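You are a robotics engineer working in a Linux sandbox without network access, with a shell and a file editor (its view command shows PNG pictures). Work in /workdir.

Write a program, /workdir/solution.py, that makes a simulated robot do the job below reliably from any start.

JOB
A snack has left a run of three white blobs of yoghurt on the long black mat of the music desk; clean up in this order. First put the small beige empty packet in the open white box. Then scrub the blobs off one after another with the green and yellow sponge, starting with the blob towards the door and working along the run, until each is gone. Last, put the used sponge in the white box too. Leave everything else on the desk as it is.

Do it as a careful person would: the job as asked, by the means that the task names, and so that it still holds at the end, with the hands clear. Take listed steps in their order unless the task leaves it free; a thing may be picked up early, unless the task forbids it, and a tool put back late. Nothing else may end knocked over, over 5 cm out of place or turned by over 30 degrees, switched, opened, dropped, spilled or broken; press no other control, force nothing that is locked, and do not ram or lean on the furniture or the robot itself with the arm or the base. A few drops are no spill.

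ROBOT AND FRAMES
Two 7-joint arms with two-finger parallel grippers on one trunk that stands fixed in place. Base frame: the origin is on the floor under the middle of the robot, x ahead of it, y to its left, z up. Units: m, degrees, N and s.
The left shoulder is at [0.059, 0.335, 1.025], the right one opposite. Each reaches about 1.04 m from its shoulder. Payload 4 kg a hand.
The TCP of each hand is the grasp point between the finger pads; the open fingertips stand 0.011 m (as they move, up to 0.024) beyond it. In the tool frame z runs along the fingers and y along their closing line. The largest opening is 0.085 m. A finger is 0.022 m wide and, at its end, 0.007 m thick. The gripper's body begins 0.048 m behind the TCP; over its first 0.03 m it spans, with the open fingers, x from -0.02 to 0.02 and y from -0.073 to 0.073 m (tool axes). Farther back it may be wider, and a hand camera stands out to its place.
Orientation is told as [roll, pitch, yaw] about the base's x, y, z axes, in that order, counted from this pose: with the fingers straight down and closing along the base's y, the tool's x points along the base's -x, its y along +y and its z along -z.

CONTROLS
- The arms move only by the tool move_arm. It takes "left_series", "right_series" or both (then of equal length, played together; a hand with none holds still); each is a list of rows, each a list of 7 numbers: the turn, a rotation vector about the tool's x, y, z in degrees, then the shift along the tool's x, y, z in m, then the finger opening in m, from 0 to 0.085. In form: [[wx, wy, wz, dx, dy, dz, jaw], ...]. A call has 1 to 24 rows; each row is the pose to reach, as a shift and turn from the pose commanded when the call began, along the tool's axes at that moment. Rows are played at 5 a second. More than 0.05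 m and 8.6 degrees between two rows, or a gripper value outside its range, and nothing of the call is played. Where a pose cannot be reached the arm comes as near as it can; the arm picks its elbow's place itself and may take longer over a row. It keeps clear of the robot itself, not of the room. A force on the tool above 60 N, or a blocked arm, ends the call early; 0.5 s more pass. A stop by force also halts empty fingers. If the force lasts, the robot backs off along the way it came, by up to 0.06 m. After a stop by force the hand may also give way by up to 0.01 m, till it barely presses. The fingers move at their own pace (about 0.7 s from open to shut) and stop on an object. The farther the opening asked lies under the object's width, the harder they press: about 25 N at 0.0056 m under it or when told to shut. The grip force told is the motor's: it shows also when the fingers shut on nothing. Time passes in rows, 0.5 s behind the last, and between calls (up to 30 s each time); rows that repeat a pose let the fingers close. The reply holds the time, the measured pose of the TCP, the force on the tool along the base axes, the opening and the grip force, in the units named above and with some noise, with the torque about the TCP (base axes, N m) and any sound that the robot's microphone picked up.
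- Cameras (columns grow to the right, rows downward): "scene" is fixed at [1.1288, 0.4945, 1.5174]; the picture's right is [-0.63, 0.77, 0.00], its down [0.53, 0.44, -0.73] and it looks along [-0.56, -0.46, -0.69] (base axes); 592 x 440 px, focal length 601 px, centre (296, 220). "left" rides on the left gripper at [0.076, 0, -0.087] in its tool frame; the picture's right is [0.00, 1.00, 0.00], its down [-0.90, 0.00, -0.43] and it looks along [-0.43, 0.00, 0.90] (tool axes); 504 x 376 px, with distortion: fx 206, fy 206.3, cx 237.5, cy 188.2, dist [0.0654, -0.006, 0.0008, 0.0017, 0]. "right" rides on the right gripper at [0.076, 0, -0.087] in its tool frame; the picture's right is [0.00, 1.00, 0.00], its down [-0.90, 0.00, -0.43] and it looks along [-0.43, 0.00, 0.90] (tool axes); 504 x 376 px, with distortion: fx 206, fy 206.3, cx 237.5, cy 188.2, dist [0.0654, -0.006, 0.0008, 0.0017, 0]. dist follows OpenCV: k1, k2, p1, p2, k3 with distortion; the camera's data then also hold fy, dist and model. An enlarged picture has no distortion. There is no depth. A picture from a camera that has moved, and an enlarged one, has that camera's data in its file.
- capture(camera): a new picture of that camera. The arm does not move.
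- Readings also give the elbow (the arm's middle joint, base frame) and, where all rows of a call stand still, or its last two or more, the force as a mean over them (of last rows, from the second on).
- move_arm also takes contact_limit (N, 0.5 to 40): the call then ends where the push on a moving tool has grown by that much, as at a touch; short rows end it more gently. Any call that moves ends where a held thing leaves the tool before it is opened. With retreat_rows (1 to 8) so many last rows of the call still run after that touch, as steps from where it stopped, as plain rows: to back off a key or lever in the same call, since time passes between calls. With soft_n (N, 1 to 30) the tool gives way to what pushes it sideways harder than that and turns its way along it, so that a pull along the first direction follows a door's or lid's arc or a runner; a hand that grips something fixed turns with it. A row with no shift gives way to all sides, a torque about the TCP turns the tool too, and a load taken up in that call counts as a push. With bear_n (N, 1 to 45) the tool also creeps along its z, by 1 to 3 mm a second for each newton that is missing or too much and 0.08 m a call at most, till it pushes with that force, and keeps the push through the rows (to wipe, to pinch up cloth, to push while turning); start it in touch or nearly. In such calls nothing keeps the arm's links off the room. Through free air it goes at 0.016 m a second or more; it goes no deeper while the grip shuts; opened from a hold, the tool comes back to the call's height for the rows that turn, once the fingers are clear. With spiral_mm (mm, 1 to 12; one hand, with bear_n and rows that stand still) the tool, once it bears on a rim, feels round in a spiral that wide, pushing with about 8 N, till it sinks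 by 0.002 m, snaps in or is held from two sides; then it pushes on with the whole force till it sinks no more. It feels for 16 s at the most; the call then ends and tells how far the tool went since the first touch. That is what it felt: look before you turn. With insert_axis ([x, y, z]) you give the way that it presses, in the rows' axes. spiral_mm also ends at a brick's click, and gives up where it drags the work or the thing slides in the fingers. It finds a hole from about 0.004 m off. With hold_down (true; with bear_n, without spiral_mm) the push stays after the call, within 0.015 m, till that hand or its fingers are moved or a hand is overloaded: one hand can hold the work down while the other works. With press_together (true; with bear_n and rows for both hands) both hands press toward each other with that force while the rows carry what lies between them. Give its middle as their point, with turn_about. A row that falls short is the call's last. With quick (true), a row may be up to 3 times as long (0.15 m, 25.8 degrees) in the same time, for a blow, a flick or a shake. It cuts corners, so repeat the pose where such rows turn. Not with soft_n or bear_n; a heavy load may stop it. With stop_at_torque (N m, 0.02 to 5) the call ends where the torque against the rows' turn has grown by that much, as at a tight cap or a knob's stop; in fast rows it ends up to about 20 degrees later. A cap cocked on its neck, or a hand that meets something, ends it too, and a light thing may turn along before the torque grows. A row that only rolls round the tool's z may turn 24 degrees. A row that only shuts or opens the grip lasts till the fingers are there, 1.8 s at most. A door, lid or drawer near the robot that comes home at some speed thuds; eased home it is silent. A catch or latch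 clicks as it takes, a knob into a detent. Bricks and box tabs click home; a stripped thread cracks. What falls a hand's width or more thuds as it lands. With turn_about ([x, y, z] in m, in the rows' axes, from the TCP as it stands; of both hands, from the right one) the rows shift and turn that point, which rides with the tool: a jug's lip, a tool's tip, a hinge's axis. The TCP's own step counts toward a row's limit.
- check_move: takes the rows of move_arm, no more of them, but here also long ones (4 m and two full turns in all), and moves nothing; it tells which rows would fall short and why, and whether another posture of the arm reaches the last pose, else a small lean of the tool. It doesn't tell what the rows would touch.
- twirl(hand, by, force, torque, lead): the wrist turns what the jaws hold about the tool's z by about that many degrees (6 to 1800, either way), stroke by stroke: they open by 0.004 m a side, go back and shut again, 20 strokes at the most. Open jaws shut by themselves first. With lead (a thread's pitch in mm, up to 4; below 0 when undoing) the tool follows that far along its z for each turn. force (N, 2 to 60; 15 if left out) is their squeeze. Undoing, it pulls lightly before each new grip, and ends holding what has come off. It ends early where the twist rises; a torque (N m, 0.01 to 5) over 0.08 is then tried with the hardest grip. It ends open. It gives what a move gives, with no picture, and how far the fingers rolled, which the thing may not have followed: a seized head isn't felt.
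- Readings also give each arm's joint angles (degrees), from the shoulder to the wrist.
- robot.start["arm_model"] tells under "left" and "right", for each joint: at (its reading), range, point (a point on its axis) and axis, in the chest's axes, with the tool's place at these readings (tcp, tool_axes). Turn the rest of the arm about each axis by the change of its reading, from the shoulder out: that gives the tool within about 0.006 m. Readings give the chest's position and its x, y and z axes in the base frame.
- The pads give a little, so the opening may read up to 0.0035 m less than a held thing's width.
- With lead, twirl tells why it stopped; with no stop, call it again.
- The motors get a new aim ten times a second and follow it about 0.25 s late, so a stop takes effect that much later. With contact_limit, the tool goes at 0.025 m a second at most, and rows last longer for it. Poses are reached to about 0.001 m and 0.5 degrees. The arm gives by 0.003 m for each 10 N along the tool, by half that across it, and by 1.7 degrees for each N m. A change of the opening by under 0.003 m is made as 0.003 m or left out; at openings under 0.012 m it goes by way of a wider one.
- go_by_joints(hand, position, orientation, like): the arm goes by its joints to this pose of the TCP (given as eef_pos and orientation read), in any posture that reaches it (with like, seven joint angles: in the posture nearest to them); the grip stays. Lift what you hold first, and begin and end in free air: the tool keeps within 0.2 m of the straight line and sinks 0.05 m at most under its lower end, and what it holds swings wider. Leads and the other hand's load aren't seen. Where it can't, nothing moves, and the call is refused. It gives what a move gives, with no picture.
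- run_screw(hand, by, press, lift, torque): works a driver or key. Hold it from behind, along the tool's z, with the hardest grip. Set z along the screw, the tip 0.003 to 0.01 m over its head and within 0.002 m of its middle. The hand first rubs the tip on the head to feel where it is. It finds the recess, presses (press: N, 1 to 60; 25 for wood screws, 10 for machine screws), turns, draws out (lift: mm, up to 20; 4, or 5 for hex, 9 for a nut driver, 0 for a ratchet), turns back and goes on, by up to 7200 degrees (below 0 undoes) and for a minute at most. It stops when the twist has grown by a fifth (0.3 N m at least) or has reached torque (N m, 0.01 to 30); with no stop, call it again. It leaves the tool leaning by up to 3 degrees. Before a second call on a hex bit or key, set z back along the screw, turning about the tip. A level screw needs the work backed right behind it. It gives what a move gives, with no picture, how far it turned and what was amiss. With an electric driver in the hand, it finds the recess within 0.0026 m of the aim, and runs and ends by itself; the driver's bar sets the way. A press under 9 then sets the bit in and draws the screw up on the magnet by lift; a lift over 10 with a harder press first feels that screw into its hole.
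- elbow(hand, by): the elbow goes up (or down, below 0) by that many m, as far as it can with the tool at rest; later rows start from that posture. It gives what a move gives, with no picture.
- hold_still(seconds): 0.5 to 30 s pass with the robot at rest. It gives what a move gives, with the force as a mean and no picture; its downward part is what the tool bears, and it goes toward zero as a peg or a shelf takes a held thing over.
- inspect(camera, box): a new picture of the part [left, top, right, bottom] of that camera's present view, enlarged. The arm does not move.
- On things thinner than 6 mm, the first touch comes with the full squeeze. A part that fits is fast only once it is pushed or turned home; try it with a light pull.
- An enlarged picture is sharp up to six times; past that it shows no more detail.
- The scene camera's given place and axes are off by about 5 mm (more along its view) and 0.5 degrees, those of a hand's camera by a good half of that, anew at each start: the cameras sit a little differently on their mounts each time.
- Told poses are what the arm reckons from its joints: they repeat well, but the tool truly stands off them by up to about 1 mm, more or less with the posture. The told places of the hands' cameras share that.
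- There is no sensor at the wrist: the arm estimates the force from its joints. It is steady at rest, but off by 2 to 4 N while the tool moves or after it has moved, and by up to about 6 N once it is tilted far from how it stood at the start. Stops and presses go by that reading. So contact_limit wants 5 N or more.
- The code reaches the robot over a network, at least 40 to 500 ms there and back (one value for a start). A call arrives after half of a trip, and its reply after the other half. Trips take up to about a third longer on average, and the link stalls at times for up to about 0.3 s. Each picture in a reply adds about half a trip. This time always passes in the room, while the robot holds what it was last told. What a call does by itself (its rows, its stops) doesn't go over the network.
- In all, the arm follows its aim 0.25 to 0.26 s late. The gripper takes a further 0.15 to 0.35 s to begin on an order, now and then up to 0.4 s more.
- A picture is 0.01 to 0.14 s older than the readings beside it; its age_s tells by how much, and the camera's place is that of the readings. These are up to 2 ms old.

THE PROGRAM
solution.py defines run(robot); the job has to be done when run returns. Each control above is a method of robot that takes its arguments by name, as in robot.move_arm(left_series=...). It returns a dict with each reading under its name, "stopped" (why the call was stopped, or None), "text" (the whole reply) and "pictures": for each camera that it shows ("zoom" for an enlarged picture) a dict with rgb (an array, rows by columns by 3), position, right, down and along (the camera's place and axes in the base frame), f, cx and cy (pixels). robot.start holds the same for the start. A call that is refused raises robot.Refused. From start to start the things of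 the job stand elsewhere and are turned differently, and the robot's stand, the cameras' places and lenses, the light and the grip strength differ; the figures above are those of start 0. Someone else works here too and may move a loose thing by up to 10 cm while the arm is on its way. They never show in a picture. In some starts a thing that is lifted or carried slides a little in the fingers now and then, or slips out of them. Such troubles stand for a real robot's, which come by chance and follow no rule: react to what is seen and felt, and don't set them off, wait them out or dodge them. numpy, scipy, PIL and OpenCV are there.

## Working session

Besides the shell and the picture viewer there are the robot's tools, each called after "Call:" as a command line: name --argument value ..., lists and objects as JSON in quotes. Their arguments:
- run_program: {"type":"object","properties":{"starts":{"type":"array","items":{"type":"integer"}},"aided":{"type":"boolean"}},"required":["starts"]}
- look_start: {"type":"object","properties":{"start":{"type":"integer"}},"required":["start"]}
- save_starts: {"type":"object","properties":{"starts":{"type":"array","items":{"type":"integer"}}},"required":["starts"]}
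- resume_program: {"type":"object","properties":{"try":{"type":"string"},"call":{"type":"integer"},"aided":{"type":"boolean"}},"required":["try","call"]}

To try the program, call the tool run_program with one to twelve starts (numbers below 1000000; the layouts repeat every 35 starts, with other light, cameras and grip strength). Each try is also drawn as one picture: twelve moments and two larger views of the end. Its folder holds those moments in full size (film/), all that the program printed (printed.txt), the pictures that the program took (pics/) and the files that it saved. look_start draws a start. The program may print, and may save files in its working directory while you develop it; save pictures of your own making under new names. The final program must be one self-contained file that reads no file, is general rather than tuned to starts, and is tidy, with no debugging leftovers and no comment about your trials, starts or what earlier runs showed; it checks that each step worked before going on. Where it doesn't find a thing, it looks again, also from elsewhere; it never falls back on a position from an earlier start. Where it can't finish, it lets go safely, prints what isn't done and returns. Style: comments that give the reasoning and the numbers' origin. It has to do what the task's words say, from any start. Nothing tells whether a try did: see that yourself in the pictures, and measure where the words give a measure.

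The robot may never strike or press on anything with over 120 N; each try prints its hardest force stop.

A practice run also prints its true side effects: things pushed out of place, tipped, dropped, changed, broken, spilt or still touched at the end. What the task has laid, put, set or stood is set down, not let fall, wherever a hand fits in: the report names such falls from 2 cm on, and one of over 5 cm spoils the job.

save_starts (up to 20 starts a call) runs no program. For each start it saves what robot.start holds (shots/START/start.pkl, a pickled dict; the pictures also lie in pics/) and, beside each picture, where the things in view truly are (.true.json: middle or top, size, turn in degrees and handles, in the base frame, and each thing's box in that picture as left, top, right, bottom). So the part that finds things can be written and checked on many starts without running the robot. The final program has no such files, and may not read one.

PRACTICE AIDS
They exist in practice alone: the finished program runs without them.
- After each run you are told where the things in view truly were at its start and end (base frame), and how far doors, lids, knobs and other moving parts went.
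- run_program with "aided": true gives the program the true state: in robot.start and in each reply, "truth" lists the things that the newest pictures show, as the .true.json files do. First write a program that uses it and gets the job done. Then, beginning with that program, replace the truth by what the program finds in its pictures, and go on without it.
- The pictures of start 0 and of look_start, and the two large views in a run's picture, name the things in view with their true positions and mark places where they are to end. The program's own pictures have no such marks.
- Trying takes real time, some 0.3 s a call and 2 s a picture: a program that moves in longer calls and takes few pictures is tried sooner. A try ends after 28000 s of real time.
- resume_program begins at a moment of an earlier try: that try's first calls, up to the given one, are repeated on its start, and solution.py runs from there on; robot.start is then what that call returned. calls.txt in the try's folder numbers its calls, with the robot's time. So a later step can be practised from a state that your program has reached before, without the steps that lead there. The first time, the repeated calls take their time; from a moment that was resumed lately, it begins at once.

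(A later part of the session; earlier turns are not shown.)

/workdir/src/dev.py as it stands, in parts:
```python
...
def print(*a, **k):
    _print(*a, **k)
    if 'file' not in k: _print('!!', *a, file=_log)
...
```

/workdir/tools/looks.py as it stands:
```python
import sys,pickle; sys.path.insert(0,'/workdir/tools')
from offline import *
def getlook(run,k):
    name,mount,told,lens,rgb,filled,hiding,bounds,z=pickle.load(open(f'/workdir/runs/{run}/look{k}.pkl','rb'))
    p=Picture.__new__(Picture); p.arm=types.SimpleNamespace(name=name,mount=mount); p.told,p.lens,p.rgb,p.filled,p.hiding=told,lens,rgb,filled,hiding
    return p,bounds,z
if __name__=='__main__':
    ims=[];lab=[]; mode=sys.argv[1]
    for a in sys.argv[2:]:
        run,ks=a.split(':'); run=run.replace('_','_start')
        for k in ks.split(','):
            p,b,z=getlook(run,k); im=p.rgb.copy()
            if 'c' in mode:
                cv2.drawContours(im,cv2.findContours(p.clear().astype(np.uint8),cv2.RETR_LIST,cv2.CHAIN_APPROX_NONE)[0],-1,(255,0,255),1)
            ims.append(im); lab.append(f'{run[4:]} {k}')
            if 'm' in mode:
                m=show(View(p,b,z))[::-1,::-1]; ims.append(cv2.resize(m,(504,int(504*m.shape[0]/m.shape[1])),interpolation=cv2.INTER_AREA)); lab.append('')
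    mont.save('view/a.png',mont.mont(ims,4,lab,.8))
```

Call:
run_program --starts '[9,1,3,4,5,7,8,10,11,13,14,20]' --aided true

```text
start 9: the program ran to its end; ended at 103 s after 59 calls; force stops 0; side effects: none; picture: runs/013_start9/film.png
truly, at the start (base frame, m): empty packet middle [0.616, -0.213, 0.761], turned 3.0 degrees; storage box middle [0.651, 0.354, 0.778], turned 29.0 degrees; sponge middle [0.715, 0.06, 0.769]; desk mat middle [0.694, 0.044, 0.751], turned -90.0 degrees
truly, at the end (base frame, m): empty packet middle [0.63, 0.168, 0.761], turned -17.0 degrees; storage box middle [0.651, 0.354, 0.778], turned 29.0 degrees; sponge middle [0.715, 0.06, 0.769]; phone middle [0.691, -0.444, 0.755], turned -92.0 degrees; cooler power button middle [0.313, 0.489, 0.76], slid to -0.0 (shut 0.0, open 0.001); tablet middle [0.699, 0.638, 0.818], turned -54.0 degrees; cooler speed button middle [0.281, 0.518, 0.76], slid to -0.0 (shut 0.0, open 0.001); guitar pick middle [0.788, -0.385, 0.753], turned -60.0 degrees; tablet stand middle [0.702, 0.64, 0.8], turned -54.0 degrees; black laptop lid middle [0.756, -0.613, 0.771], turned to -0.0 degrees (shut 0.0, open 104.0); cooler cool button middle [0.25, 0.548, 0.76], slid to -0.0 (shut 0.0, open 0.001); black laptop middle [0.756, -0.611, 0.759], turned 2.0 degrees; highest b piano key middle [0.861, -0.408, 0.794], turned to -0.0 degrees (shut 0.0, open 3.0); highest a piano key middle [0.861, -0.383, 0.794], turned to -0.0 degrees (shut 0.0, open 3.0); highest g piano key middle [0.862, -0.358, 0.794], turned to -0.0 degrees (shut 0.0, open 3.0); last c piano key middle [0.869, -0.429, 0.794], turned to -0.0 degrees (shut 0.0, open 3.0)
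truly, parts that move: high a piano key turns from 0 (shut) to 3 (open) degrees: -0 at the start, -0 to -0 on the way, -0 at the end; high b piano key turns from 0 (shut) to 3 (open) degrees: -0 at the start, -0 to -0 on the way, -0 at the end; high g piano key turns from 0 (shut) to 3 (open) degrees: -0 at the start, -0 to -0 on the way, -0 at the end; highest c piano key turns from 0 (shut) to 3 (open) degrees: -0 at the start, -0 to -0 on the way, -0 at the end; high f piano key turns from 0 (shut) to 3 (open) degrees: -0 at the start, -0 to -0 on the way, -0 at the end; highest d piano key turns from 0 (shut) to 3 (open) degrees: -0 at the start, -0 to -0 on the way, -0 at the end; high e piano key turns from 0 (shut) to 3 (open) degrees: -0 at the start, -0 to -0 on the way, -0 at the end; highest e piano key turns from 0 (shut) to 3 (open) degrees: -0 at the start, -0 to -0 on the way, -0 at the end
Trying again: the packet moved while the hand came down.
Trying again: the box moved while the hand came down.
Giving up: the box is nowhere to be seen on the mat.
Not done: put the packet in the box; scrub off blob 1; scrub off blob 2; scrub off blob 3; put the sponge in the box.
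calls 59 time 103 cpu 4

start 1: the program ran to its end; ended at 162 s after 82 calls; force stops 0; side effects: none; picture: runs/013_start1/film.png
truly, at the start (base frame, m): empty packet middle [0.764, -0.145, 0.761], turned -75.0 degrees; storage box middle [0.729, 0.315, 0.778], turned 98.0 degrees; sponge middle [0.765, 0.01, 0.769]; cooler power button middle [0.363, 0.439, 0.76], slid to -0.0 (shut 0.0, open 0.001); desk mat middle [0.744, -0.006, 0.751], turned -90.0 degrees; cooler speed button middle [0.331, 0.468, 0.76], slid to -0.0 (shut 0.0, open 0.001); phone middle [0.741, -0.494, 0.755], turned -92.0 degrees; microphone middle [0.944, 0.216, 0.945], turned to 0.0 degrees (shut 0.0, open 60.0)
truly, at the end (base frame, m): empty packet middle [0.735, 0.276, 0.765], turned 12.0 degrees; storage box middle [0.729, 0.315, 0.778], turned 98.0 degrees; sponge middle [0.722, 0.331, 0.773]; cooler power button middle [0.363, 0.439, 0.76], slid to -0.0 (shut 0.0, open 0.001); cooler speed button middle [0.331, 0.468, 0.76], slid to -0.0 (shut 0.0, open 0.001); cooler cool button middle [0.3, 0.498, 0.76], slid to -0.0 (shut 0.0, open 0.001); tablet middle [0.749, 0.588, 0.818], turned -54.0 degrees; phone middle [0.741, -0.494, 0.755], turned -92.0 degrees; tablet wake button middle [0.814, 0.493, 0.821], slid to -0.0 (shut 0.0, open 0.001); tablet stand middle [0.752, 0.59, 0.8], turned -54.0 degrees; guitar pick middle [0.838, -0.435, 0.753], turned -60.0 degrees; black laptop lid middle [0.806, -0.663, 0.771], turned to -0.0 degrees (shut 0.0, open 104.0); wooden block middle [0.882, 0.528, 0.772], turned -68.0 degrees; pitch wheel middle [0.909, 0.43, 0.791], turned to 0.0 degrees (shut 0.0, open 35.0); modulation wheel middle [0.908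, 0.39, 0.791], turned to 0.0 degrees (shut -35.0, open 35.0); highest a piano key middle [0.911, -0.433, 0.794], turned to -0.0 degrees (shut 0.0, open 3.0)
truly, parts that move: cooler power button slides from 0 (shut) to 1 (open) mm: -0 at the start, -0 to -0 on the way, -0 at the end; cooler speed button slides from 0 (shut) to 1 (open) mm: -0 at the start, -0 to -0 on the way, -0 at the end; microphone turns from 0 (shut) to 60 (open) degrees: 0 at the start, 0 to 0 on the way, 0 at the end; high f piano key turns from 0 (shut) to 3 (open) degrees: -0 at the start, -0 to -0 on the way, -0 at the end; high g piano key turns from 0 (shut) to 3 (open) degrees: -0 at the start, -0 to -0 on the way, -0 at the end; high e piano key turns from 0 (shut) to 3 (open) degrees: -0 at the start, -0 to -0 on the way, -0 at the end; high a piano key turns from 0 (shut) to 3 (open) degrees: -0 at the start, -0 to -0 on the way, -0 at the end; high d piano key turns from 0 (shut) to 3 (open) degrees: -0 at the start, -0 to -0 on the way, -0 at the end
The desk is clean.
calls 82 time 162 cpu 4

start 3: the program ran to its end; ended at 259 s after 126 calls; force stops 0; side effects: none; picture: runs/013_start3/film.png
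truly, at the start (base frame, m): empty packet middle [0.745, -0.125, 0.761], turned 53.0 degrees; storage box middle [0.679, 0.304, 0.778], turned -144.0 degrees; sponge middle [0.715, 0.06, 0.769]; phone middle [0.691, -0.444, 0.755], turned -92.0 degrees; desk mat middle [0.694, 0.044, 0.751], turned -90.0 degrees; cooler power button middle [0.313, 0.489, 0.76], slid to -0.0 (shut 0.0, open 0.001); high a piano key middle [0.864, -0.22, 0.794], turned to -0.0 degrees (shut 0.0, open 3.0); high g piano key middle [0.865, -0.195, 0.794], turned to -0.0 degrees (shut 0.0, open 3.0); high b piano key middle [0.864, -0.245, 0.794], turned to -0.0 degrees (shut 0.0, open 3.0); high f piano key middle [0.865, -0.17, 0.794], turned to -0.0 degrees (shut 0.0, open 3.0); highest c piano key middle [0.865, -0.263, 0.794], turned to -0.0 degrees (shut 0.0, open 3.0); high e piano key middle [0.867, -0.151, 0.794], turned to -0.0 degrees (shut 0.0, open 3.0); guitar pick middle [0.788, -0.385, 0.753], turned -60.0 degrees; highest d piano key middle [0.865, -0.289, 0.794], turned to -0.0 degrees (shut 0.0, open 3.0)
truly, at the end (base frame, m): empty packet middle [0.705, -0.057, 0.761], turned -31.0 degrees; storage box middle [0.679, 0.304, 0.778], turned -144.0 degrees; sponge middle [0.715, 0.06, 0.769]; phone middle [0.691, -0.444, 0.755], turned -92.0 degrees; cooler power button middle [0.313, 0.489, 0.76], slid to -0.0 (shut 0.0, open 0.001); tablet middle [0.699, 0.638, 0.818], turned -54.0 degrees; cooler speed button middle [0.281, 0.518, 0.76], slid to -0.0 (shut 0.0, open 0.001); guitar pick middle [0.788, -0.385, 0.753], turned -60.0 degrees; tablet stand middle [0.702, 0.64, 0.8], turned -54.0 degrees; black laptop lid middle [0.756, -0.613, 0.771], turned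 to -0.0 degrees (shut 0.0, open 104.0); black laptop middle [0.756, -0.611, 0.759], turned 2.0 degrees; highest b piano key middle [0.861, -0.408, 0.794], turned to -0.0 degrees (shut 0.0, open 3.0); highest a piano key middle [0.861, -0.383, 0.794], turned to -0.0 degrees (shut 0.0, open 3.0); highest g piano key middle [0.862, -0.358, 0.794], turned to -0.0 degrees (shut 0.0, open 3.0); last c piano key middle [0.869, -0.429, 0.794], turned to -0.0 degrees (shut 0.0, open 3.0); microphone middle [0.894, 0.266, 0.945], turned to 0.0 degrees (shut 0.0, open 60.0)
truly, parts that move: cooler power button slides from 0 (shut) to 1 (open) mm: -0 at the start, -0 to -0 on the way, -0 at the end; high a piano key turns from 0 (shut) to 3 (open) degrees: -0 at the start, -0 to -0 on the way, -0 at the end; high g piano key turns from 0 (shut) to 3 (open) degrees: -0 at the start, -0 to -0 on the way, -0 at the end; high b piano key turns from 0 (shut) to 3 (open) degrees: -0 at the start, -0 to -0 on the way, -0 at the end; high f piano key turns from 0 (shut) to 3 (open) degrees: -0 at the start, -0 to -0 on the way, -0 at the end; highest c piano key turns from 0 (shut) to 3 (open) degrees: -0 at the start, -0 to -0 on the way, -0 at the end; high e piano key turns from 0 (shut) to 3 (open) degrees: -0 at the start, -0 to -0 on the way, -0 at the end; highest d piano key turns from 0 (shut) to 3 (open) degrees: -0 at the start, -0 to -0 on the way, -0 at the end
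Trying again: the packet is not where it was.
Trying again: the box moved while the hand came down.
Trying again: the box moved while the hand came down.
Trying again: the box moved while the hand came down.
Trying again: the box moved while the hand came down.
Trying again: the box moved while the hand came down.
Trying again: the box moved while the hand came down.
Trying again: the box moved while the hand came down.
Giving up: too many setbacks.
Not done: put the packet in the box; scrub off blob 1; scrub off blob 2; scrub off blob 3; put the sponge in the box.
calls 126 time 259 cpu 9

start 4: the program ran to its end; ended at 126 s after 60 calls; force stops 0; side effects: none; picture: runs/013_start4/film.png
truly, at the start (base frame, m): empty packet middle [0.825, -0.15, 0.761], turned -90.0 degrees; storage box middle [0.726, 0.313, 0.778], turned 78.0 degrees; sponge middle [0.815, 0.01, 0.769]; cooler power button middle [0.413, 0.439, 0.76], slid to -0.0 (shut 0.0, open 0.001); cooler speed button middle [0.381, 0.468, 0.76], slid to -0.0 (shut 0.0, open 0.001)
truly, at the end (base frame, m): empty packet middle [0.731, 0.097, 0.761], turned -16.0 degrees; storage box middle [0.726, 0.313, 0.778], turned 78.0 degrees; sponge middle [0.815, 0.01, 0.769]; cooler power button middle [0.413, 0.439, 0.76], slid to -0.0 (shut 0.0, open 0.001); cooler speed button middle [0.381, 0.468, 0.76], slid to -0.0 (shut 0.0, open 0.001); phone middle [0.791, -0.494, 0.755], turned -92.0 degrees; guitar pick middle [0.888, -0.435, 0.753], turned -60.0 degrees
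truly, parts that move: cooler power button slides from 0 (shut) to 1 (open) mm: -0 at the start, -0 to -0 on the way, -0 at the end; cooler speed button slides from 0 (shut) to 1 (open) mm: -0 at the start, -0 to -0 on the way, -0 at the end; high f piano key turns from 0 (shut) to 3 (open) degrees: -0 at the start, -0 to -0 on the way, -0 at the end; high g piano key turns from 0 (shut) to 3 (open) degrees: -0 at the start, -0 to -0 on the way, -0 at the end; high e piano key turns from 0 (shut) to 3 (open) degrees: -0 at the start, -0 to -0 on the way, -0 at the end; high a piano key turns from 0 (shut) to 3 (open) degrees: -0 at the start, -0 to -0 on the way, -0 at the end; microphone turns from 0 (shut) to 60 (open) degrees: 0 at the start, 0 to 0 on the way, 0 at the end; microphone mute button slides from 0 (shut) to 2 (open) mm: -0 at the start, -0 to -0 on the way, -0 at the end
Trying again: the box moved while the hand came down.
Giving up: the box is nowhere to be seen on the mat.
Not done: put the packet in the box; scrub off blob 1; scrub off blob 2; scrub off blob 3; put the sponge in the box.
calls 60 time 126 cpu 4

start 5: the program ran to its end; ended at 215 s after 110 calls; force stops 0; side effects: none; picture: runs/013_start5/film.png
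truly, at the start (base frame, m): empty packet middle [0.744, -0.219, 0.761], turned -172.0 degrees; storage box middle [0.754, 0.377, 0.778], turned -38.0 degrees; sponge middle [0.815, 0.06, 0.769]
truly, at the end (base frame, m): empty packet middle [0.785, 0.354, 0.765], turned -128.0 degrees; storage box middle [0.754, 0.377, 0.778], turned -38.0 degrees; sponge middle [0.737, 0.392, 0.773]; cooler power button middle [0.413, 0.489, 0.76], slid to -0.0 (shut 0.0, open 0.001); cooler speed button middle [0.381, 0.518, 0.76], slid to -0.0 (shut 0.0, open 0.001); cooler cool button middle [0.35, 0.548, 0.76], slid to -0.0 (shut 0.0, open 0.001); cooler swing button middle [0.319, 0.577, 0.76], slid to -0.0 (shut 0.0, open 0.001); phone middle [0.791, -0.444, 0.755], turned -92.0 degrees; tablet middle [0.799, 0.638, 0.818], turned -54.0 degrees; tablet wake button middle [0.864, 0.543, 0.821], slid to -0.0 (shut 0.0, open 0.001); tablet stand middle [0.802, 0.64, 0.8], turned -54.0 degrees; guitar pick middle [0.888, -0.385, 0.753], turned -60.0 degrees
truly, parts that move: high a piano key turns from 0 (shut) to 3 (open) degrees: -0 at the start, -0 to -0 on the way, -0 at the end; high b piano key turns from 0 (shut) to 3 (open) degrees: -0 at the start, -0 to -0 on the way, -0 at the end; high g piano key turns from 0 (shut) to 3 (open) degrees: -0 at the start, -0 to -0 on the way, -0 at the end; highest c piano key turns from 0 (shut) to 3 (open) degrees: -0 at the start, -0 to -0 on the way, -0 at the end; high f piano key turns from 0 (shut) to 3 (open) degrees: -0 at the start, -0 to -0 on the way, -0 at the end; cooler power button slides from 0 (shut) to 1 (open) mm: -0 at the start, -0 to -0 on the way, -0 at the end; microphone turns from 0 (shut) to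 60 (open) degrees: 0 at the start, 0 to 0 on the way, 0 at the end; microphone mute button slides from 0 (shut) to 2 (open) mm: -0 at the start, -0 to -0 on the way, -0 at the end
The desk is clean.
calls 110 time 215 cpu 4

start 7: the program ran to its end; ended at 179 s after 103 calls; force stops 0; side effects: none; picture: runs/013_start7/film.png
truly, at the start (base frame, m): empty packet middle [0.775, -0.1, 0.761], turned -90.0 degrees; storage box middle [0.737, 0.366, 0.778], turned -96.0 degrees; sponge middle [0.765, 0.06, 0.769]; cooler power button middle [0.363, 0.489, 0.76], slid to -0.0 (shut 0.0, open 0.001); cooler speed button middle [0.331, 0.518, 0.76], slid to -0.0 (shut 0.0, open 0.001); desk mat middle [0.744, 0.044, 0.751], turned -90.0 degrees
truly, at the end (base frame, m): empty packet middle [0.734, 0.324, 0.765], turned 0.0 degrees; storage box middle [0.737, 0.366, 0.778], turned -96.0 degrees; sponge middle [0.733, 0.383, 0.773]; cooler power button middle [0.363, 0.489, 0.76], slid to -0.0 (shut 0.0, open 0.001); cooler speed button middle [0.331, 0.518, 0.76], slid to -0.0 (shut 0.0, open 0.001); phone middle [0.741, -0.444, 0.755], turned -92.0 degrees; cooler cool button middle [0.3, 0.548, 0.76], slid to -0.0 (shut 0.0, open 0.001); tablet middle [0.749, 0.638, 0.818], turned -54.0 degrees; tablet wake button middle [0.814, 0.543, 0.821], slid to -0.0 (shut 0.0, open 0.001); cooler swing button middle [0.269, 0.577, 0.76], slid to -0.0 (shut 0.0, open 0.001); tablet stand middle [0.752, 0.64, 0.8], turned -54.0 degrees; guitar pick middle [0.838, -0.385, 0.753], turned -60.0 degrees; black laptop lid middle [0.806, -0.613, 0.771], turned to -0.0 degrees (shut 0.0, open 104.0); black laptop middle [0.806, -0.611, 0.759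], turned 2.0 degrees; highest b piano key middle [0.911, -0.408, 0.794], turned to -0.0 degrees (shut 0.0, open 3.0); modulation wheel middle [0.908, 0.44, 0.791], turned to 0.0 degrees (shut -35.0, open 35.0)
truly, parts that move: cooler power button slides from 0 (shut) to 1 (open) mm: -0 at the start, -0 to -0 on the way, -0 at the end; cooler speed button slides from 0 (shut) to 1 (open) mm: -0 at the start, -0 to -0 on the way, -0 at the end; high a piano key turns from 0 (shut) to 3 (open) degrees: -0 at the start, -0 to -0 on the way, -0 at the end; high b piano key turns from 0 (shut) to 3 (open) degrees: -0 at the start, -0 to -0 on the way, -0 at the end; high g piano key turns from 0 (shut) to 3 (open) degrees: -0 at the start, -0 to -0 on the way, -0 at the end; highest c piano key turns from 0 (shut) to 3 (open) degrees: -0 at the start, -0 to -0 on the way, -0 at the end; high f piano key turns from 0 (shut) to 3 (open) degrees: -0 at the start, -0 to -0 on the way, -0 at the end; highest d piano key turns from 0 (shut) to 3 (open) degrees: -0 at the start, -0 to -0 on the way, -0 at the end
The desk is clean.
calls 103 time 180 cpu 5

start 8: the program ran to its end; ended at 260 s after 140 calls; force stops 0; side effects: none; picture: runs/013_start8/film.png
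truly, at the start (base frame, m): empty packet middle [0.82, -0.223, 0.761], turned -105.0 degrees; storage box middle [0.765, 0.225, 0.778], turned -46.0 degrees; sponge middle [0.815, -0.04, 0.769]; cooler power button middle [0.413, 0.389, 0.76], slid to -0.0 (shut 0.0, open 0.001); desk mat middle [0.794, -0.056, 0.751], turned -90.0 degrees; cooler speed button middle [0.381, 0.418, 0.76], slid to -0.0 (shut 0.0, open 0.001)
truly, at the end (base frame, m): empty packet middle [0.801, 0.189, 0.765], turned -136.0 degrees; storage box middle [0.765, 0.224, 0.778], turned -46.0 degrees; sponge middle [0.753, 0.242, 0.773]; cooler power button middle [0.413, 0.389, 0.76], slid to -0.0 (shut 0.0, open 0.001); cooler speed button middle [0.381, 0.418, 0.76], slid to -0.0 (shut 0.0, open 0.001); cooler cool button middle [0.35, 0.448, 0.76], slid to -0.0 (shut 0.0, open 0.001); cooler swing button middle [0.319, 0.477, 0.76], slid to -0.0 (shut 0.0, open 0.001); tablet middle [0.799, 0.538, 0.818], turned -54.0 degrees; phone middle [0.791, -0.544, 0.755], turned -92.0 degrees; tablet wake button middle [0.864, 0.443, 0.821], slid to -0.0 (shut 0.0, open 0.001); tablet stand middle [0.802, 0.54, 0.8], turned -54.0 degrees
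truly, parts that move: cooler power button slides from 0 (shut) to 1 (open) mm: -0 at the start, -0 to -0 on the way, -0 at the end; cooler speed button slides from 0 (shut) to 1 (open) mm: -0 at the start, -0 to -0 on the way, -0 at the end; high d piano key turns from 0 (shut) to 3 (open) degrees: -0 at the start, -0 to -0 on the way, -0 at the end; high e piano key turns from 0 (shut) to 3 (open) degrees: -0 at the start, -0 to -0 on the way, -0 at the end; high c piano key turns from 0 (shut) to 3 (open) degrees: -0 at the start, -0 to -0 on the way, -0 at the end; high f piano key turns from 0 (shut) to 3 (open) degrees: -0 at the start, -0 to -0 on the way, -0 at the end; cooler cool button slides from 0 (shut) to 1 (open) mm: -0 at the start, -0 to -0 on the way, -0 at the end; microphone turns from 0 (shut) to 60 (open) degrees: 0 at the start, 0 to 0 on the way, 0 at the end
Trying again: the fingers met something above the packet.
Trying again: the packet is not where it was.
Trying again: the packet slipped out of the right hand.
Trying again: the packet slipped out of the left hand.
The desk is clean.
calls 140 time 260 cpu 6

start 10: the program ran to its end; ended at 195 s after 110 calls; force stops 0; side effects: none; picture: runs/013_start10/film.png
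truly, at the start (base frame, m): empty packet middle [0.78, -0.265, 0.761], turned 15.0 degrees; storage box middle [0.77, 0.3, 0.778], turned 11.0 degrees; sponge middle [0.815, 0.01, 0.769]; cooler power button middle [0.413, 0.439, 0.76], slid to -0.0 (shut 0.0, open 0.001); cooler speed button middle [0.381, 0.468, 0.76], slid to -0.0 (shut 0.0, open 0.001); cooler cool button middle [0.35, 0.498, 0.76], slid to -0.0 (shut 0.0, open 0.001)
truly, at the end (base frame, m): empty packet middle [0.807, 0.302, 0.765], turned -81.0 degrees; storage box middle [0.769, 0.3, 0.778], turned 11.0 degrees; sponge middle [0.751, 0.299, 0.773]; tablet middle [0.799, 0.588, 0.818], turned -54.0 degrees; phone middle [0.791, -0.494, 0.755], turned -91.0 degrees; tablet wake button middle [0.864, 0.493, 0.821], slid to -0.0 (shut 0.0, open 0.001); tablet stand middle [0.802, 0.59, 0.8], turned -54.0 degrees; guitar pick middle [0.888, -0.435, 0.753], turned -60.0 degrees
truly, parts that move: cooler power button slides from 0 (shut) to 1 (open) mm: -0 at the start, -0 to -0 on the way, -0 at the end; cooler speed button slides from 0 (shut) to 1 (open) mm: -0 at the start, -0 to -0 on the way, -0 at the end; cooler cool button slides from 0 (shut) to 1 (open) mm: -0 at the start, -0 to -0 on the way, -0 at the end; high f piano key turns from 0 (shut) to 3 (open) degrees: -0 at the start, -0 to -0 on the way, -0 at the end; high g piano key turns from 0 (shut) to 3 (open) degrees: -0 at the start, -0 to -0 on the way, -0 at the end; high e piano key turns from 0 (shut) to 3 (open) degrees: -0 at the start, -0 to -0 on the way, -0 at the end; high a piano key turns from 0 (shut) to 3 (open) degrees: -0 at the start, -0 to -0 on the way, -0 at the end; microphone turns from 0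 (shut) to 60 (open) degrees: 0 at the start, 0 to 0 on the way, 0 at the end
Trying again: the packet slipped out of the left hand.
The desk is clean.
calls 110 time 195 cpu 5

start 11: the program ran to its end; ended at 241 s after 121 calls; force stops 0; side effects: none; picture: runs/013_start11/film.png
truly, at the start (base frame, m): empty packet middle [0.792, -0.181, 0.761], turned -156.0 degrees; storage box middle [0.751, 0.217, 0.778], turned 0.0 degrees; sponge middle [0.765, 0.01, 0.769]; cooler power button middle [0.363, 0.439, 0.76], slid to -0.0 (shut 0.0, open 0.001); cooler speed button middle [0.331, 0.468, 0.76], slid to -0.0 (shut 0.0, open 0.001)
truly, at the end (base frame, m): empty packet middle [0.789, 0.214, 0.765], turned -95.0 degrees; storage box middle [0.751, 0.217, 0.778], turned 0.0 degrees; sponge middle [0.731, 0.23, 0.773]; cooler power button middle [0.363, 0.439, 0.76], slid to -0.0 (shut 0.0, open 0.001); cooler speed button middle [0.331, 0.468, 0.76], slid to -0.0 (shut 0.0, open 0.001); tablet middle [0.749, 0.588, 0.818], turned -54.0 degrees; phone middle [0.741, -0.494, 0.755], turned -92.0 degrees; tablet stand middle [0.752, 0.59, 0.8], turned -54.0 degrees; guitar pick middle [0.838, -0.435, 0.753], turned -60.0 degrees; black laptop lid middle [0.806, -0.663, 0.771], turned to -0.0 degrees (shut 0.0, open 104.0); highest a piano key middle [0.911, -0.433, 0.794], turned to -0.0 degrees (shut 0.0, open 3.0); highest g piano key middle [0.912, -0.408, 0.794], turned to -0.0 degrees (shut 0.0, open 3.0); wooden block middle [0.882, 0.528, 0.772], turned -68.0 degrees; pitch wheel middle [0.909, 0.43, 0.791], turned to 0.0 degrees (shut 0.0, open 35.0); modulation wheel middle [0.908, 0.39, 0.791], turned to 0.0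 degrees (shut -35.0, open 35.0); highest b piano key middle [0.911, -0.458, 0.794], turned to -0.0 degrees (shut 0.0, open 3.0)
truly, parts that move: cooler power button slides from 0 (shut) to 1 (open) mm: -0 at the start, -0 to -0 on the way, -0 at the end; cooler speed button slides from 0 (shut) to 1 (open) mm: -0 at the start, -0 to -0 on the way, -0 at the end; high f piano key turns from 0 (shut) to 3 (open) degrees: -0 at the start, -0 to -0 on the way, -0 at the end; high g piano key turns from 0 (shut) to 3 (open) degrees: -0 at the start, -0 to -0 on the way, -0 at the end; high e piano key turns from 0 (shut) to 3 (open) degrees: -0 at the start, -0 to -0 on the way, -0 at the end; high a piano key turns from 0 (shut) to 3 (open) degrees: -0 at the start, -0 to -0 on the way, -0 at the end; high d piano key turns from 0 (shut) to 3 (open) degrees: -0 at the start, -0 to -0 on the way, -0 at the end; high b piano key turns from 0 (shut) to 3 (open) degrees: -0 at the start, -0 to -0 on the way, -0 at the end
Trying again: the packet moved while the hand came down.
The desk is clean.
calls 121 time 241 cpu 5

start 13: the program ran to its end; ended at 210 s after 117 calls; force stops 0; side effects: none; picture: runs/013_start13/film.png
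truly, at the start (base frame, m): empty packet middle [0.786, -0.26, 0.761], turned -171.0 degrees; storage box middle [0.769, 0.304, 0.778], turned 35.0 degrees; sponge middle [0.815, 0.01, 0.769]; cooler power button middle [0.413, 0.439, 0.76], slid to -0.0 (shut 0.0, open 0.001); cooler speed button middle [0.381, 0.468, 0.76], slid to -0.0 (shut 0.0, open 0.001)
truly, at the end (base frame, m): empty packet middle [0.728, 0.118, 0.761], turned 162.0 degrees; storage box middle [0.769, 0.304, 0.778], turned 35.0 degrees; sponge middle [0.815, 0.01, 0.769]; cooler power button middle [0.413, 0.439, 0.76], slid to -0.0 (shut 0.0, open 0.001); cooler speed button middle [0.381, 0.468, 0.76], slid to -0.0 (shut 0.0, open 0.001); phone middle [0.791, -0.494, 0.755], turned -92.0 degrees; tablet middle [0.799, 0.588, 0.818], turned -54.0 degrees; tablet stand middle [0.802, 0.59, 0.8], turned -54.0 degrees; guitar pick middle [0.888, -0.435, 0.753], turned -60.0 degrees
truly, parts that move: cooler power button slides from 0 (shut) to 1 (open) mm: -0 at the start, -0 to -0 on the way, -0 at the end; cooler speed button slides from 0 (shut) to 1 (open) mm: -0 at the start, -0 to -0 on the way, -0 at the end; high f piano key turns from 0 (shut) to 3 (open) degrees: -0 at the start, -0 to -0 on the way, -0 at the end; high g piano key turns from 0 (shut) to 3 (open) degrees: -0 at the start, -0 to -0 on the way, -0 at the end; high e piano key turns from 0 (shut) to 3 (open) degrees: -0 at the start, -0 to -0 on the way, -0 at the end; high a piano key turns from 0 (shut) to 3 (open) degrees: -0 at the start, -0 to -0 on the way, -0 at the end; microphone turns from 0 (shut) to 60 (open) degrees: 0 at the start, 0 to 0 on the way, 0 at the end; cooler cool button slides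 from 0 (shut) to 1 (open) mm: -0 at the start, -0 to -0 on the way, -0 at the end
Trying again: the box moved while the hand came down.
Trying again: the box moved while the hand came down.
Trying again: the box moved while the hand came down.
Trying again: the box moved while the hand came down.
Trying again: the box moved while the hand came down.
Trying again: the box moved while the hand came down.
Trying again: the box moved while the hand came down.
Trying again: the box moved while the hand came down.
Giving up: too many setbacks.
Not done: put the packet in the box; scrub off blob 1; scrub off blob 2; scrub off blob 3; put the sponge in the box.
calls 117 time 210 cpu 7

start 14: the program ran to its end; ended at 183 s after 102 calls; force stops 0; side effects: none; picture: runs/013_start14/film.png
truly, at the start (base frame, m): empty packet middle [0.85, -0.14, 0.761], turned 79.0 degrees; storage box middle [0.787, 0.262, 0.778], turned -111.0 degrees; sponge middle [0.815, 0.01, 0.769]; cooler power button middle [0.413, 0.439, 0.76], slid to -0.0 (shut 0.0, open 0.001)
truly, at the end (base frame, m): empty packet middle [0.774, 0.224, 0.765], turned 159.0 degrees; storage box middle [0.787, 0.262, 0.778], turned -111.0 degrees; sponge middle [0.792, 0.279, 0.773]; cooler power button middle [0.413, 0.439, 0.76], slid to -0.0 (shut 0.0, open 0.001); cooler speed button middle [0.381, 0.468, 0.76], slid to -0.0 (shut 0.0, open 0.001); cooler cool button middle [0.35, 0.498, 0.76], slid to -0.0 (shut 0.0, open 0.001); cooler swing button middle [0.319, 0.527, 0.76], slid to -0.0 (shut 0.0, open 0.001); tablet middle [0.799, 0.588, 0.818], turned -54.0 degrees; phone middle [0.791, -0.494, 0.755], turned -91.0 degrees; tablet wake button middle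 [0.864, 0.493, 0.821], slid to -0.0 (shut 0.0, open 0.001); tablet stand middle [0.802, 0.59, 0.8], turned -54.0 degrees; guitar pick middle [0.888, -0.435, 0.753], turned -60.0 degrees
truly, parts that move: cooler power button slides from 0 (shut) to 1 (open) mm: -0 at the start, -0 to -0 on the way, -0 at the end; high f piano key turns from 0 (shut) to 3 (open) degrees: -0 at the start, -0 to -0 on the way, -0 at the end; high g piano key turns from 0 (shut) to 3 (open) degrees: -0 at the start, -0 to -0 on the way, -0 at the end; high e piano key turns from 0 (shut) to 3 (open) degrees: -0 at the start, -0 to -0 on the way, -0 at the end; high a piano key turns from 0 (shut) to 3 (open) degrees: -0 at the start, -0 to -0 on the way, -0 at the end; cooler speed button slides from 0 (shut) to 1 (open) mm: -0 at the start, -0 to -0 on the way, -0 at the end; microphone turns from 0 (shut) to 60 (open) degrees: 0 at the start, 0 to 0 on the way, 0 at the end; microphone mute button slides from 0 (shut) to 2 (open) mm: -0 at the start, -0 to -0 on the way, -0 at the end
The desk is clean.
calls 102 time 183 cpu 5

start 20: the program ran to its end; ended at 208 s after 94 calls; force stops 0; side effects: none; picture: runs/013_start20/film.png
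truly, at the start (base frame, m): empty packet middle [0.65, -0.256, 0.761], turned 177.0 degrees; storage box middle [0.7, 0.408, 0.778], turned 90.0 degrees; sponge middle [0.765, 0.06, 0.769]; cooler power button middle [0.363, 0.489, 0.76], slid to -0.0 (shut 0.0, open 0.001); cooler speed button middle [0.331, 0.518, 0.76], slid to -0.0 (shut 0.0, open 0.001); phone middle [0.741, -0.444, 0.755], turned -92.0 degrees; cooler cool button middle [0.3, 0.548, 0.76], slid to -0.0 (shut 0.0, open 0.001); desk mat middle [0.744, 0.044, 0.751], turned -90.0 degrees
truly, at the end (base frame, m): storage box middle [0.7, 0.408, 0.778], turned 90.0 degrees; sponge middle [0.7, 0.395, 0.789]; cooler power button middle [0.363, 0.489, 0.76], slid to -0.0 (shut 0.0, open 0.001); cooler speed button middle [0.331, 0.518, 0.76], slid to -0.0 (shut 0.0, open 0.001); phone middle [0.741, -0.444, 0.755], turned -92.0 degrees; cooler cool button middle [0.3, 0.548, 0.76], slid to -0.0 (shut 0.0, open 0.001); tablet middle [0.749, 0.638, 0.818], turned -54.0 degrees; tablet wake button middle [0.814, 0.543, 0.821], slid to -0.0 (shut 0.0, open 0.001); cooler swing button middle [0.269, 0.577, 0.76], slid to -0.0 (shut 0.0, open 0.001); tablet stand middle [0.752, 0.64, 0.8], turned -54.0 degrees; guitar pick middle [0.838, -0.385, 0.753], turned -60.0 degrees; black laptop lid middle [0.806, -0.613, 0.771], turned to -0.0 degrees (shut 0.0, open 104.0); black laptop middle [0.806, -0.611, 0.759], turned 2.0 degrees; modulation wheel middle [0.908, 0.44, 0.791], turned to 0.0 degrees (shut -35.0, open 35.0); highest b piano key middle [0.911, -0.408, 0.794], turned to -0.0 degrees (shut 0.0, open 3.0); highest a piano key middle [0.911, -0.383, 0.794], turned to -0.0 degrees (shut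 0.0, open 3.0)
truly, parts that move: cooler power button slides from 0 (shut) to 1 (open) mm: -0 at the start, -0 to -0 on the way, -0 at the end; cooler speed button slides from 0 (shut) to 1 (open) mm: -0 at the start, -0 to -0 on the way, -0 at the end; cooler cool button slides from 0 (shut) to 1 (open) mm: -0 at the start, -0 to -0 on the way, -0 at the end; high a piano key turns from 0 (shut) to 3 (open) degrees: -0 at the start, -0 to -0 on the way, -0 at the end; high b piano key turns from 0 (shut) to 3 (open) degrees: -0 at the start, -0 to -0 on the way, -0 at the end; high g piano key turns from 0 (shut) to 3 (open) degrees: -0 at the start, -0 to -0 on the way, -0 at the end; highest c piano key turns from 0 (shut) to 3 (open) degrees: -0 at the start, -0 to -0 on the way, -0 at the end; high f piano key turns from 0 (shut) to 3 (open) degrees: -0 at the start, -0 to -0 on the way, -0 at the end
The desk is clean.
calls 94 time 207 cpu 4
```

```bash
cd /workdir; cat > tools/lg.sh <<'E'
#!/bin/sh
# usage: lg.sh run start from to
awk -v a=$3 -v b=$4 '{ if ($1 ~ /^[0-9]+$/) n=$1; if (n>=a && n<=b) print }' /workdir/runs/$1_start$2/log.txt | sed 's/>travel>travel/>tr/; s/ q7 [-0-9]*//' | cut -c1-175
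E
chmod +x tools/lg.sh; tools/lg.sh 013 4 38 60; python3 - <<'E'
import glob
for s in (3,4,9,13):
    L=open(f'/workdir/runs/013_start{s}/log.txt').read().split('\n')
    i=[k for k,l in enumerate(L) if 'box moved' in l][0]; print(s,L[i-1][:20],[l[:12] for l in L[i-6:i+14] if 'look' in l[:14]])
E
sed -n 50,56p runs/013_start4/calls.txt; ls runs/013_start4/pics | grep png | tr '\n' ' '
```

```text
38 t89.8  stow>pick>close l2 [0.7267 0.0987 0.7804] ypr[140 15 0] w43.1 g11.9 F[0.4 -0.8 0.1]  
39 t91.8  stow>pick>tr l6 [0.7271 0.0987 0.8503] ypr[140 15 0] w43.1 g12.3 F[-0.9 -1.3 -0.8]  
40 t94.4  stow>look_down>tr l8 [0.7229 0.1424 0.8734] ypr[-180 28 0] w43.1 g11.7 F[0.7 -0.5 0.1]  
41   look12 l 
42 t97.0  stow>put>tr l5 [0.7125 0.2870 0.8533] ypr[168 15 10] w43.1 g12.5 F[1.9 0.8 1.2]  
43   look13 l 
44 t98.9  stow>put>tr l1 [0.7126 0.2870 0.8533] ypr[168 15 10] w43.1 g12.2 F[1.8 0.8 1.1]  
45 t102.5  stow>put>lower l4 [0.7130 0.2866 0.7876] ypr[168 15 10] w43.1 g11.7 F[0.7 1.1 3.4]  
!! Trying again: the box moved while the hand came down.
47 t106.6  stow>locate>look_down>tr l10 [0.7223 0.1635 0.8721] ypr[-180 28 0] w43.1 g12.0 F[-1.0 -0.2 1.6]  
48   look14 l 
49 t109.0  stow>locate>look_down>tr l4 [0.7233 0.0498 0.8716] ypr[-180 28 0] w43.1 g12.0 F[-0.3 0.8 0.3]  
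50   look15 l 
51 t111.9  stow>locate>look_down>tr l4 [0.7237 -0.0636 0.8723] ypr[-180 28 0] w43.1 g11.9 F[0.1 -0.5 -0.4]  
52   look16 l 
53 t114.9  stow>locate>look_down>tr l7 [0.7228 0.1621 0.8724] ypr[-180 28 0] w43.1 g11.6 F[-0.3 0.8 -0.5]  
54   look17 l 
55 t117.1  stow>locate>look_down>tr l4 [0.7232 0.0505 0.8721] ypr[-180 28 -0] w43.1 g12.2 F[1.3 -0.4 0.2]  
56   look18 l 
57 t119.4  stow>locate>look_down>tr l4 [0.7232 -0.0632 0.8722] ypr[-180 28 0] w43.1 g12.3 F[-0.7 -0.9 0.7]  
58   look19 l 
!! Giving up: the box is nowhere to be seen on the mat.
59 t122.3  leave>lay_down>put>tr l6 [0.7251 0.1172 0.8500] ypr[162 15 0] w40.0 g0.0 F[0.0 0.1 0.4] STOP stopped in row 6 (left hand): the held thing left the tool; the command
60 t125.5  leave>park>tr l12 [0.5204 0.4195 1.0037] ypr[180 35 -0] w85.3 g0.2 F[-1.0 0.2 2.0]  
!! Not done: put the packet in the box; scrub off blob 1; scrub off blob 2; scrub off blob 3; put the sponge in the box.
3 49 t118.0  stow>put> ['45   look14 ', '47   look15 ', '52   look16 ', '54   look17 ', '56   look18 ', '58   look19 ', '63   look20 ']
4 45 t102.5  stow>put> ['41   look12 ', '43   look13 ', '48   look14 ', '50   look15 ', '52   look16 ', '54   look17 ', '56   look18 ', '58   look19 ']
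9 34 t70.2  stow>put>l ['30   look10 ', '32   look11 ', '37   look12 ', '39   look13 ', '41   look14 ', '43   look15 ', '45   look16 ', '47   look17 ']
13 45 t95.3  stow>put>l ['41   look12 ', '43   look13 ', '48   look14 ', '50   look15 ', '52   look16 ', '57   look17 ', '59   look18 ']
50 109.3 s capture
51 111.9 s move_arm
52 112.3 s capture
53 114.9 s move_arm
54 115.2 s capture
55 117.1 s move_arm
56 117.4 s capture
000_left.png 000_right.png 000_scene.png 002_right.png 008_left.png 010_right.png 014_right.png 018_left.png 021_left.png 025_right.png 029_right.png 034_right.png 041_right.png 045_left.png 049_left.png 054_left.png 056_left.png 060_left.png 062_left.png 065_left.png 067_left.png 070_left.png 072_left.png 074_left.png 
```

```bash
cd /workdir && python3 tools/looks.py m 013_4:12,14,13 013_9:10,12,11 && python3 - <<'E'
import cv2,numpy as np
a=cv2.imread('/workdir/view/a.png'); b=cv2.imread('/workdir/runs/013_start4/pics/060_left.png')
b=cv2.resize(b,None,fx=.4,fy=.4,interpolation=cv2.INTER_AREA); a[150:150+b.shape[0],420:420+b.shape[1]]=b
cv2.imwrite('/workdir/view/a.png',a)
E
tools/lg.sh 013 8 17 70 | grep -v ">tr .*w[68]" | cut -c1-160; grep -A3 "^--59" runs/013_start4/texts.txt | cut -c1-400
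```

```text
19   look6 r packet [0.819 -0.222] y75 h16 err[-1 1]-0
21 t53.4  stow>pick>lower r4 [0.8167 -0.2201 0.7817] ypr[165 15 -0] w85.3 g0.1 F[-0.6 -0.7 -0.2] STOP stopped in row 4 (right hand): the force on the tool chang
!! Trying again: the fingers met something above the packet.
23   look7 r packet [0.803 -0.291] y76 h16 err[-1 0]0
!! Trying again: the packet is not where it was.
25   look8 r packet [0.804 -0.291] y76 h16 err[-0 -0]-0
27 t63.9  stow>pick>lower r4 [0.8018 -0.2974 0.7809] ypr[-104 20 0] w64.5 g0.1 F[0.1 0.5 -1.6]  
28   look9 r packet [0.803 -0.290] y76 h16 err[-1 1]-0
29 t66.0  stow>pick>close r2 [0.8019 -0.2971 0.7805] ypr[-104 20 0] w43.3 g12.5 F[0.6 0.1 -2.5]  
30 t67.9  stow>pick>tr r6 [0.7970 -0.2969 0.8508] ypr[-104 20 0] w43.3 g12.7 F[-0.4 1.0 -1.0]  
31 t70.5  stow>lay_down>put>tr r14 [0.7521 -0.0824 0.8510] ypr[-162 20 -0] w39.7 g0.2 F[0.0 0.2 -1.6] STOP stopped in row 9 (right hand): the held thing left th
!! Trying again: the packet slipped out of the right hand.
33   look10 r packet [0.768 -0.131] y32 h16 err[-1 -0]0; sponge [0.813 -0.040] y90 h32 err[-2 0]
35   look11 r packet [0.768 -0.130] y32 h16 err[-1 1]0; sponge [0.814 -0.040] y90 h32 err[-1 -0]
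37 t81.0  stow>pick>lower r4 [0.7636 -0.1326 0.7804] ypr[-148 15 -0] w64.5 g0.2 F[-0.2 -0.1 -1.1]  
38   look12 r packet [0.768 -0.129] y33 h16 err[-1 2]1; sponge [0.814 -0.040] y89 h32 err[-1 -0]
39 t82.9  stow>pick>close r2 [0.7638 -0.1331 0.7807] ypr[-148 15 -0] w43.3 g12.0 F[0.1 0.5 -0.6]  
40 t84.8  stow>pick>tr r6 [0.7643 -0.1332 0.8510] ypr[-148 15 -0] w43.3 g11.8 F[0.8 -0.4 -1.5]  
41 t86.9  stow>lay_down>put>tr r6 [0.7247 0.0651 0.8511] ypr[178 15 -0] w43.3 g12.6 F[1.4 0.7 -1.4]  
42   look13 r 
43 t88.2  stow>lay_down>put>tr r1 [0.7245 0.0651 0.8508] ypr[178 15 -0] w43.3 g11.7 F[0.5 1.1 -1.2]  
44 t92.0  stow>lay_down>put>lower r4 [0.7251 0.0651 0.7806] ypr[178 15 -0] w43.3 g12.4 F[1.2 1.0 0.4]  
45 t93.5  stow>lay_down>put>release r2 [0.7242 0.0647 0.7793] ypr[178 15 -0] w64.5 g0.1 F[0.2 1.1 -1.5]  
47   look14 r packet [0.730 0.065] y178 h16 err[-1 1]0
50   look15 l packet [0.729 0.064] y178 h16 err[-2 -0]-0
52 t108.0  stow>pick>lower l4 [0.7253 0.0634 0.7804] ypr[178 15 -0] w64.5 g0.1 F[-0.2 -1.3 -0.8]  
53   look16 l packet [0.730 0.064] y178 h16 err[-1 0]-0
54 t110.1  stow>pick>close l2 [0.7255 0.0633 0.7809] ypr[178 15 0] w43.3 g12.1 F[-0.2 -1.0 -0.9]  
55 t112.0  stow>pick>tr l6 [0.7248 0.0635 0.8508] ypr[178 15 0] w43.3 g11.8 F[-0.1 0.3 -1.5]  
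56 t113.3  stow>look_down>tr l3 [0.7224 0.0553 0.8735] ypr[-180 28 0] w39.7 g0.1 F[0.3 1.9 -2.1] STOP stopped in row 3 (left hand): the held thing left the tool
!! Trying again: the packet slipped out of the left hand.
58   look17 l packet [0.729 0.057] y178 h16 err[-2 -0]0; box [0.764 0.223] y134 h50 err[-1 -2]0
60   look18 l packet [0.728 0.057] y178 h16 err[-3 -0]0
62 t121.5  stow>pick>lower l4 [0.7235 0.0563 0.7801] ypr[178 15 0] w64.5 g0.0 F[2.3 -2.6 -0.3]  
63   look19 l packet [0.729 0.057] y179 h16 err[-2 -0]1
64 t123.5  stow>pick>close l2 [0.7236 0.0562 0.7806] ypr[178 15 0] w43.3 g12.4 F[2.5 -3.0 -0.6]  
65 t125.5  stow>pick>tr l6 [0.7236 0.0564 0.8509] ypr[178 15 0] w43.3 g12.5 F[0.3 -0.3 0.5]  
66 t126.6  stow>look_down>tr l2 [0.7221 0.0536 0.8731] ypr[180 28 0] w43.3 g12.5 F[0.7 -1.5 -2.2]  
67   look20 l box [0.763 0.223] y135 h50 err[-2 -2]1
68 t129.9  stow>put>tr l10 [0.7788 0.2014 0.8546] ypr[-135 15 10] w43.3 g11.5 F[0.0 -0.1 -0.2]  
69   look21 l 
70 t131.5  stow>put>tr l1 [0.7791 0.2010 0.8542] ypr[-135 15 10] w43.3 g12.4 F[0.6 -0.7 -1.2]  
--59
time_s: 122.3
left_eef_pos: [0.7251, 0.1172, 0.85]
left_orientation: [0.1, 14.8, 162.1]
```

View /workdir/view/a.png

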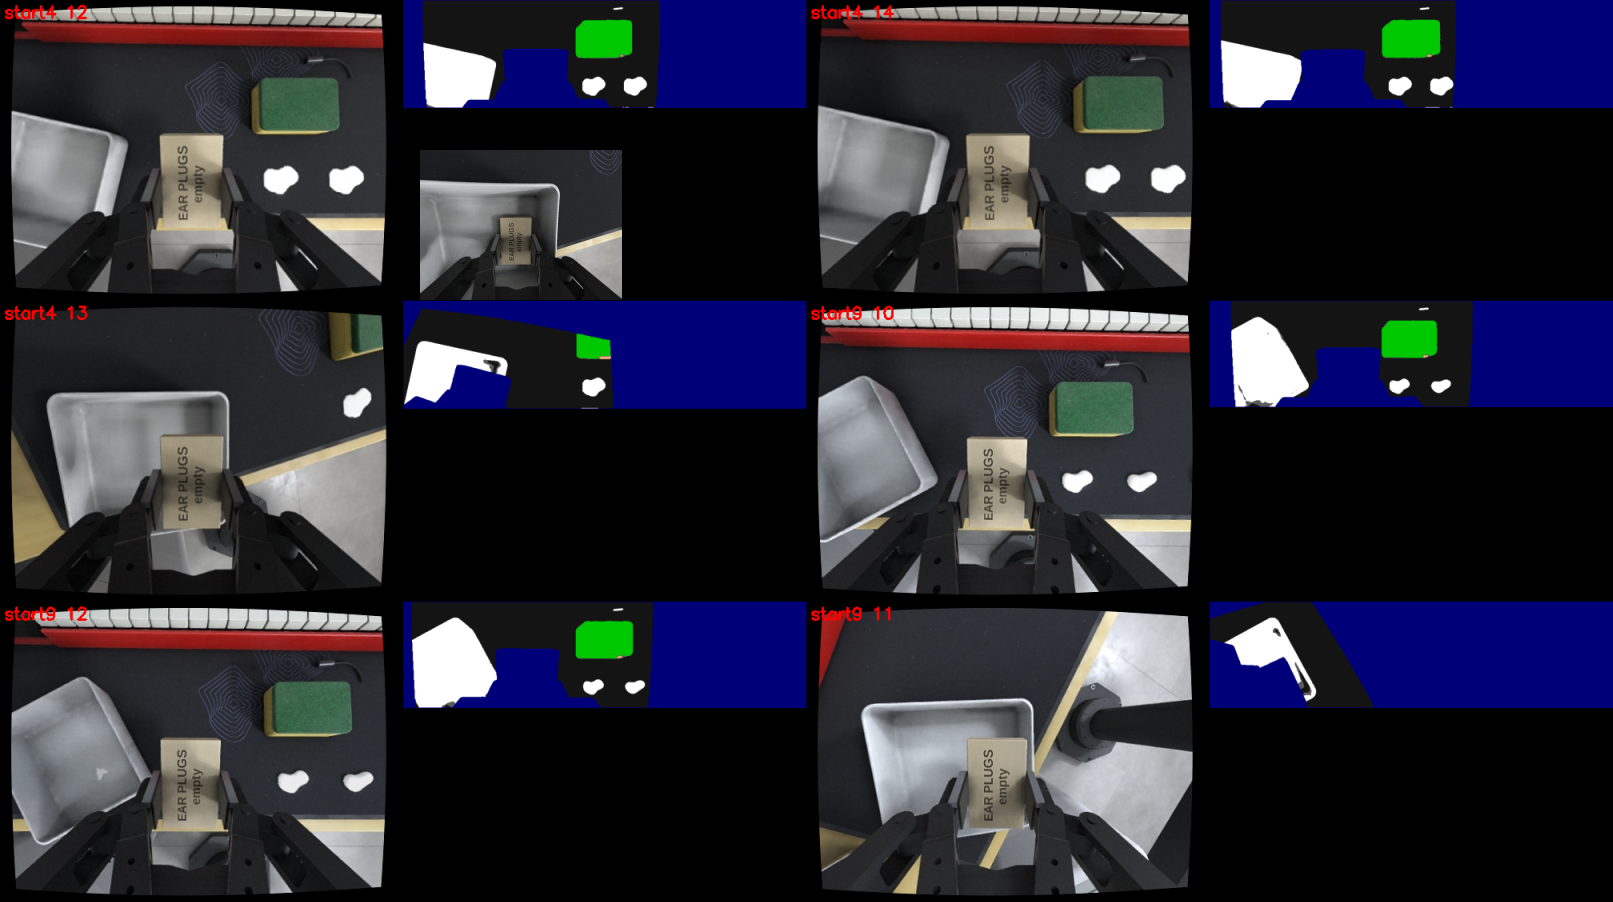

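```bash
cd /workdir && tools/lg.sh 013 9 17 36 | cut -c1-160; python3 tools/looks.py x 013_9:6,7,8,9,12,13,18,19
```

```text
17 t45.0  stow>pick>tr l13 [0.6084 -0.2145 0.8440] ypr[-177 20 0] w64.4 g0.1 F[0.1 -1.3 -1.4]  
18   look6 l packet [0.615 -0.213] y3 h16 err[-1 0]-0
19 t45.9  stow>pick>tr l1 [0.6084 -0.2134 0.8432] ypr[-177 20 0] w64.4 g0.0 F[0.7 -0.9 -1.5]  
20 t49.1  stow>pick>lower l4 [0.6090 -0.2137 0.7807] ypr[-177 20 0] w64.4 g0.1 F[0.4 -0.4 0.7]  
21   look7 l packet [0.645 -0.127] y7 h16 err[-1 -1]-0
!! Trying again: the packet moved while the hand came down.
22 t51.6  stow>pick>tr l8 [0.6405 -0.1271 0.8431] ypr[-173 15 0] w64.4 g0.1 F[-1.2 -0.1 -0.5]  
23   look8 l 
24 t52.7  stow>pick>tr l1 [0.6404 -0.1275 0.8428] ypr[-174 15 -0] w64.4 g0.1 F[-1.2 -0.3 -0.6]  
25 t55.9  stow>pick>lower l4 [0.6408 -0.1273 0.7801] ypr[-174 15 -0] w64.4 g0.0 F[-2.4 -0.4 -0.8]  
26   look9 l packet [0.645 -0.125] y7 h16 err[-1 1]-0
27 t58.0  stow>pick>close l2 [0.6410 -0.1276 0.7813] ypr[-174 15 -0] w43.2 g17.3 F[-2.2 -0.6 -0.9]  
28 t59.7  stow>pick>tr l6 [0.6409 -0.1279 0.8503] ypr[-174 15 -0] w43.2 g17.8 F[-0.9 -0.7 -1.2]  
29 t62.1  stow>look_down>tr l9 [0.6230 0.1804 0.8734] ypr[-180 28 -0] w43.2 g17.7 F[-2.0 -1.1 -1.2]  
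30   look10 l sponge [0.712 0.062] y90 h32 err[-3 2]; box [0.649 0.353] y28 h50 err[-2 -1]-1
31 t65.6  stow>put>tr l12 [0.6246 0.3446 0.8548] ypr[118 15 10] w43.2 g16.9 F[-1.3 -0.2 -0.5]  
32   look11 l 
33 t66.6  stow>put>tr l1 [0.6246 0.3444 0.8546] ypr[118 15 10] w43.2 g17.6 F[-0.6 -0.6 -1.0]  
34 t70.2  stow>put>lower l4 [0.6249 0.3439 0.7881] ypr[118 15 10] w43.2 g18.0 F[-1.0 -0.1 1.7] STOP stopped in row 4 (left hand): the force on the tool changed 
!! Trying again: the box moved while the hand came down.
36 t74.5  stow>locate>look_down>tr l17 [0.6228 0.2114 0.8726] ypr[180 28 -0] w43.2 g17.9 F[-1.3 -1.0 -1.4]  
```

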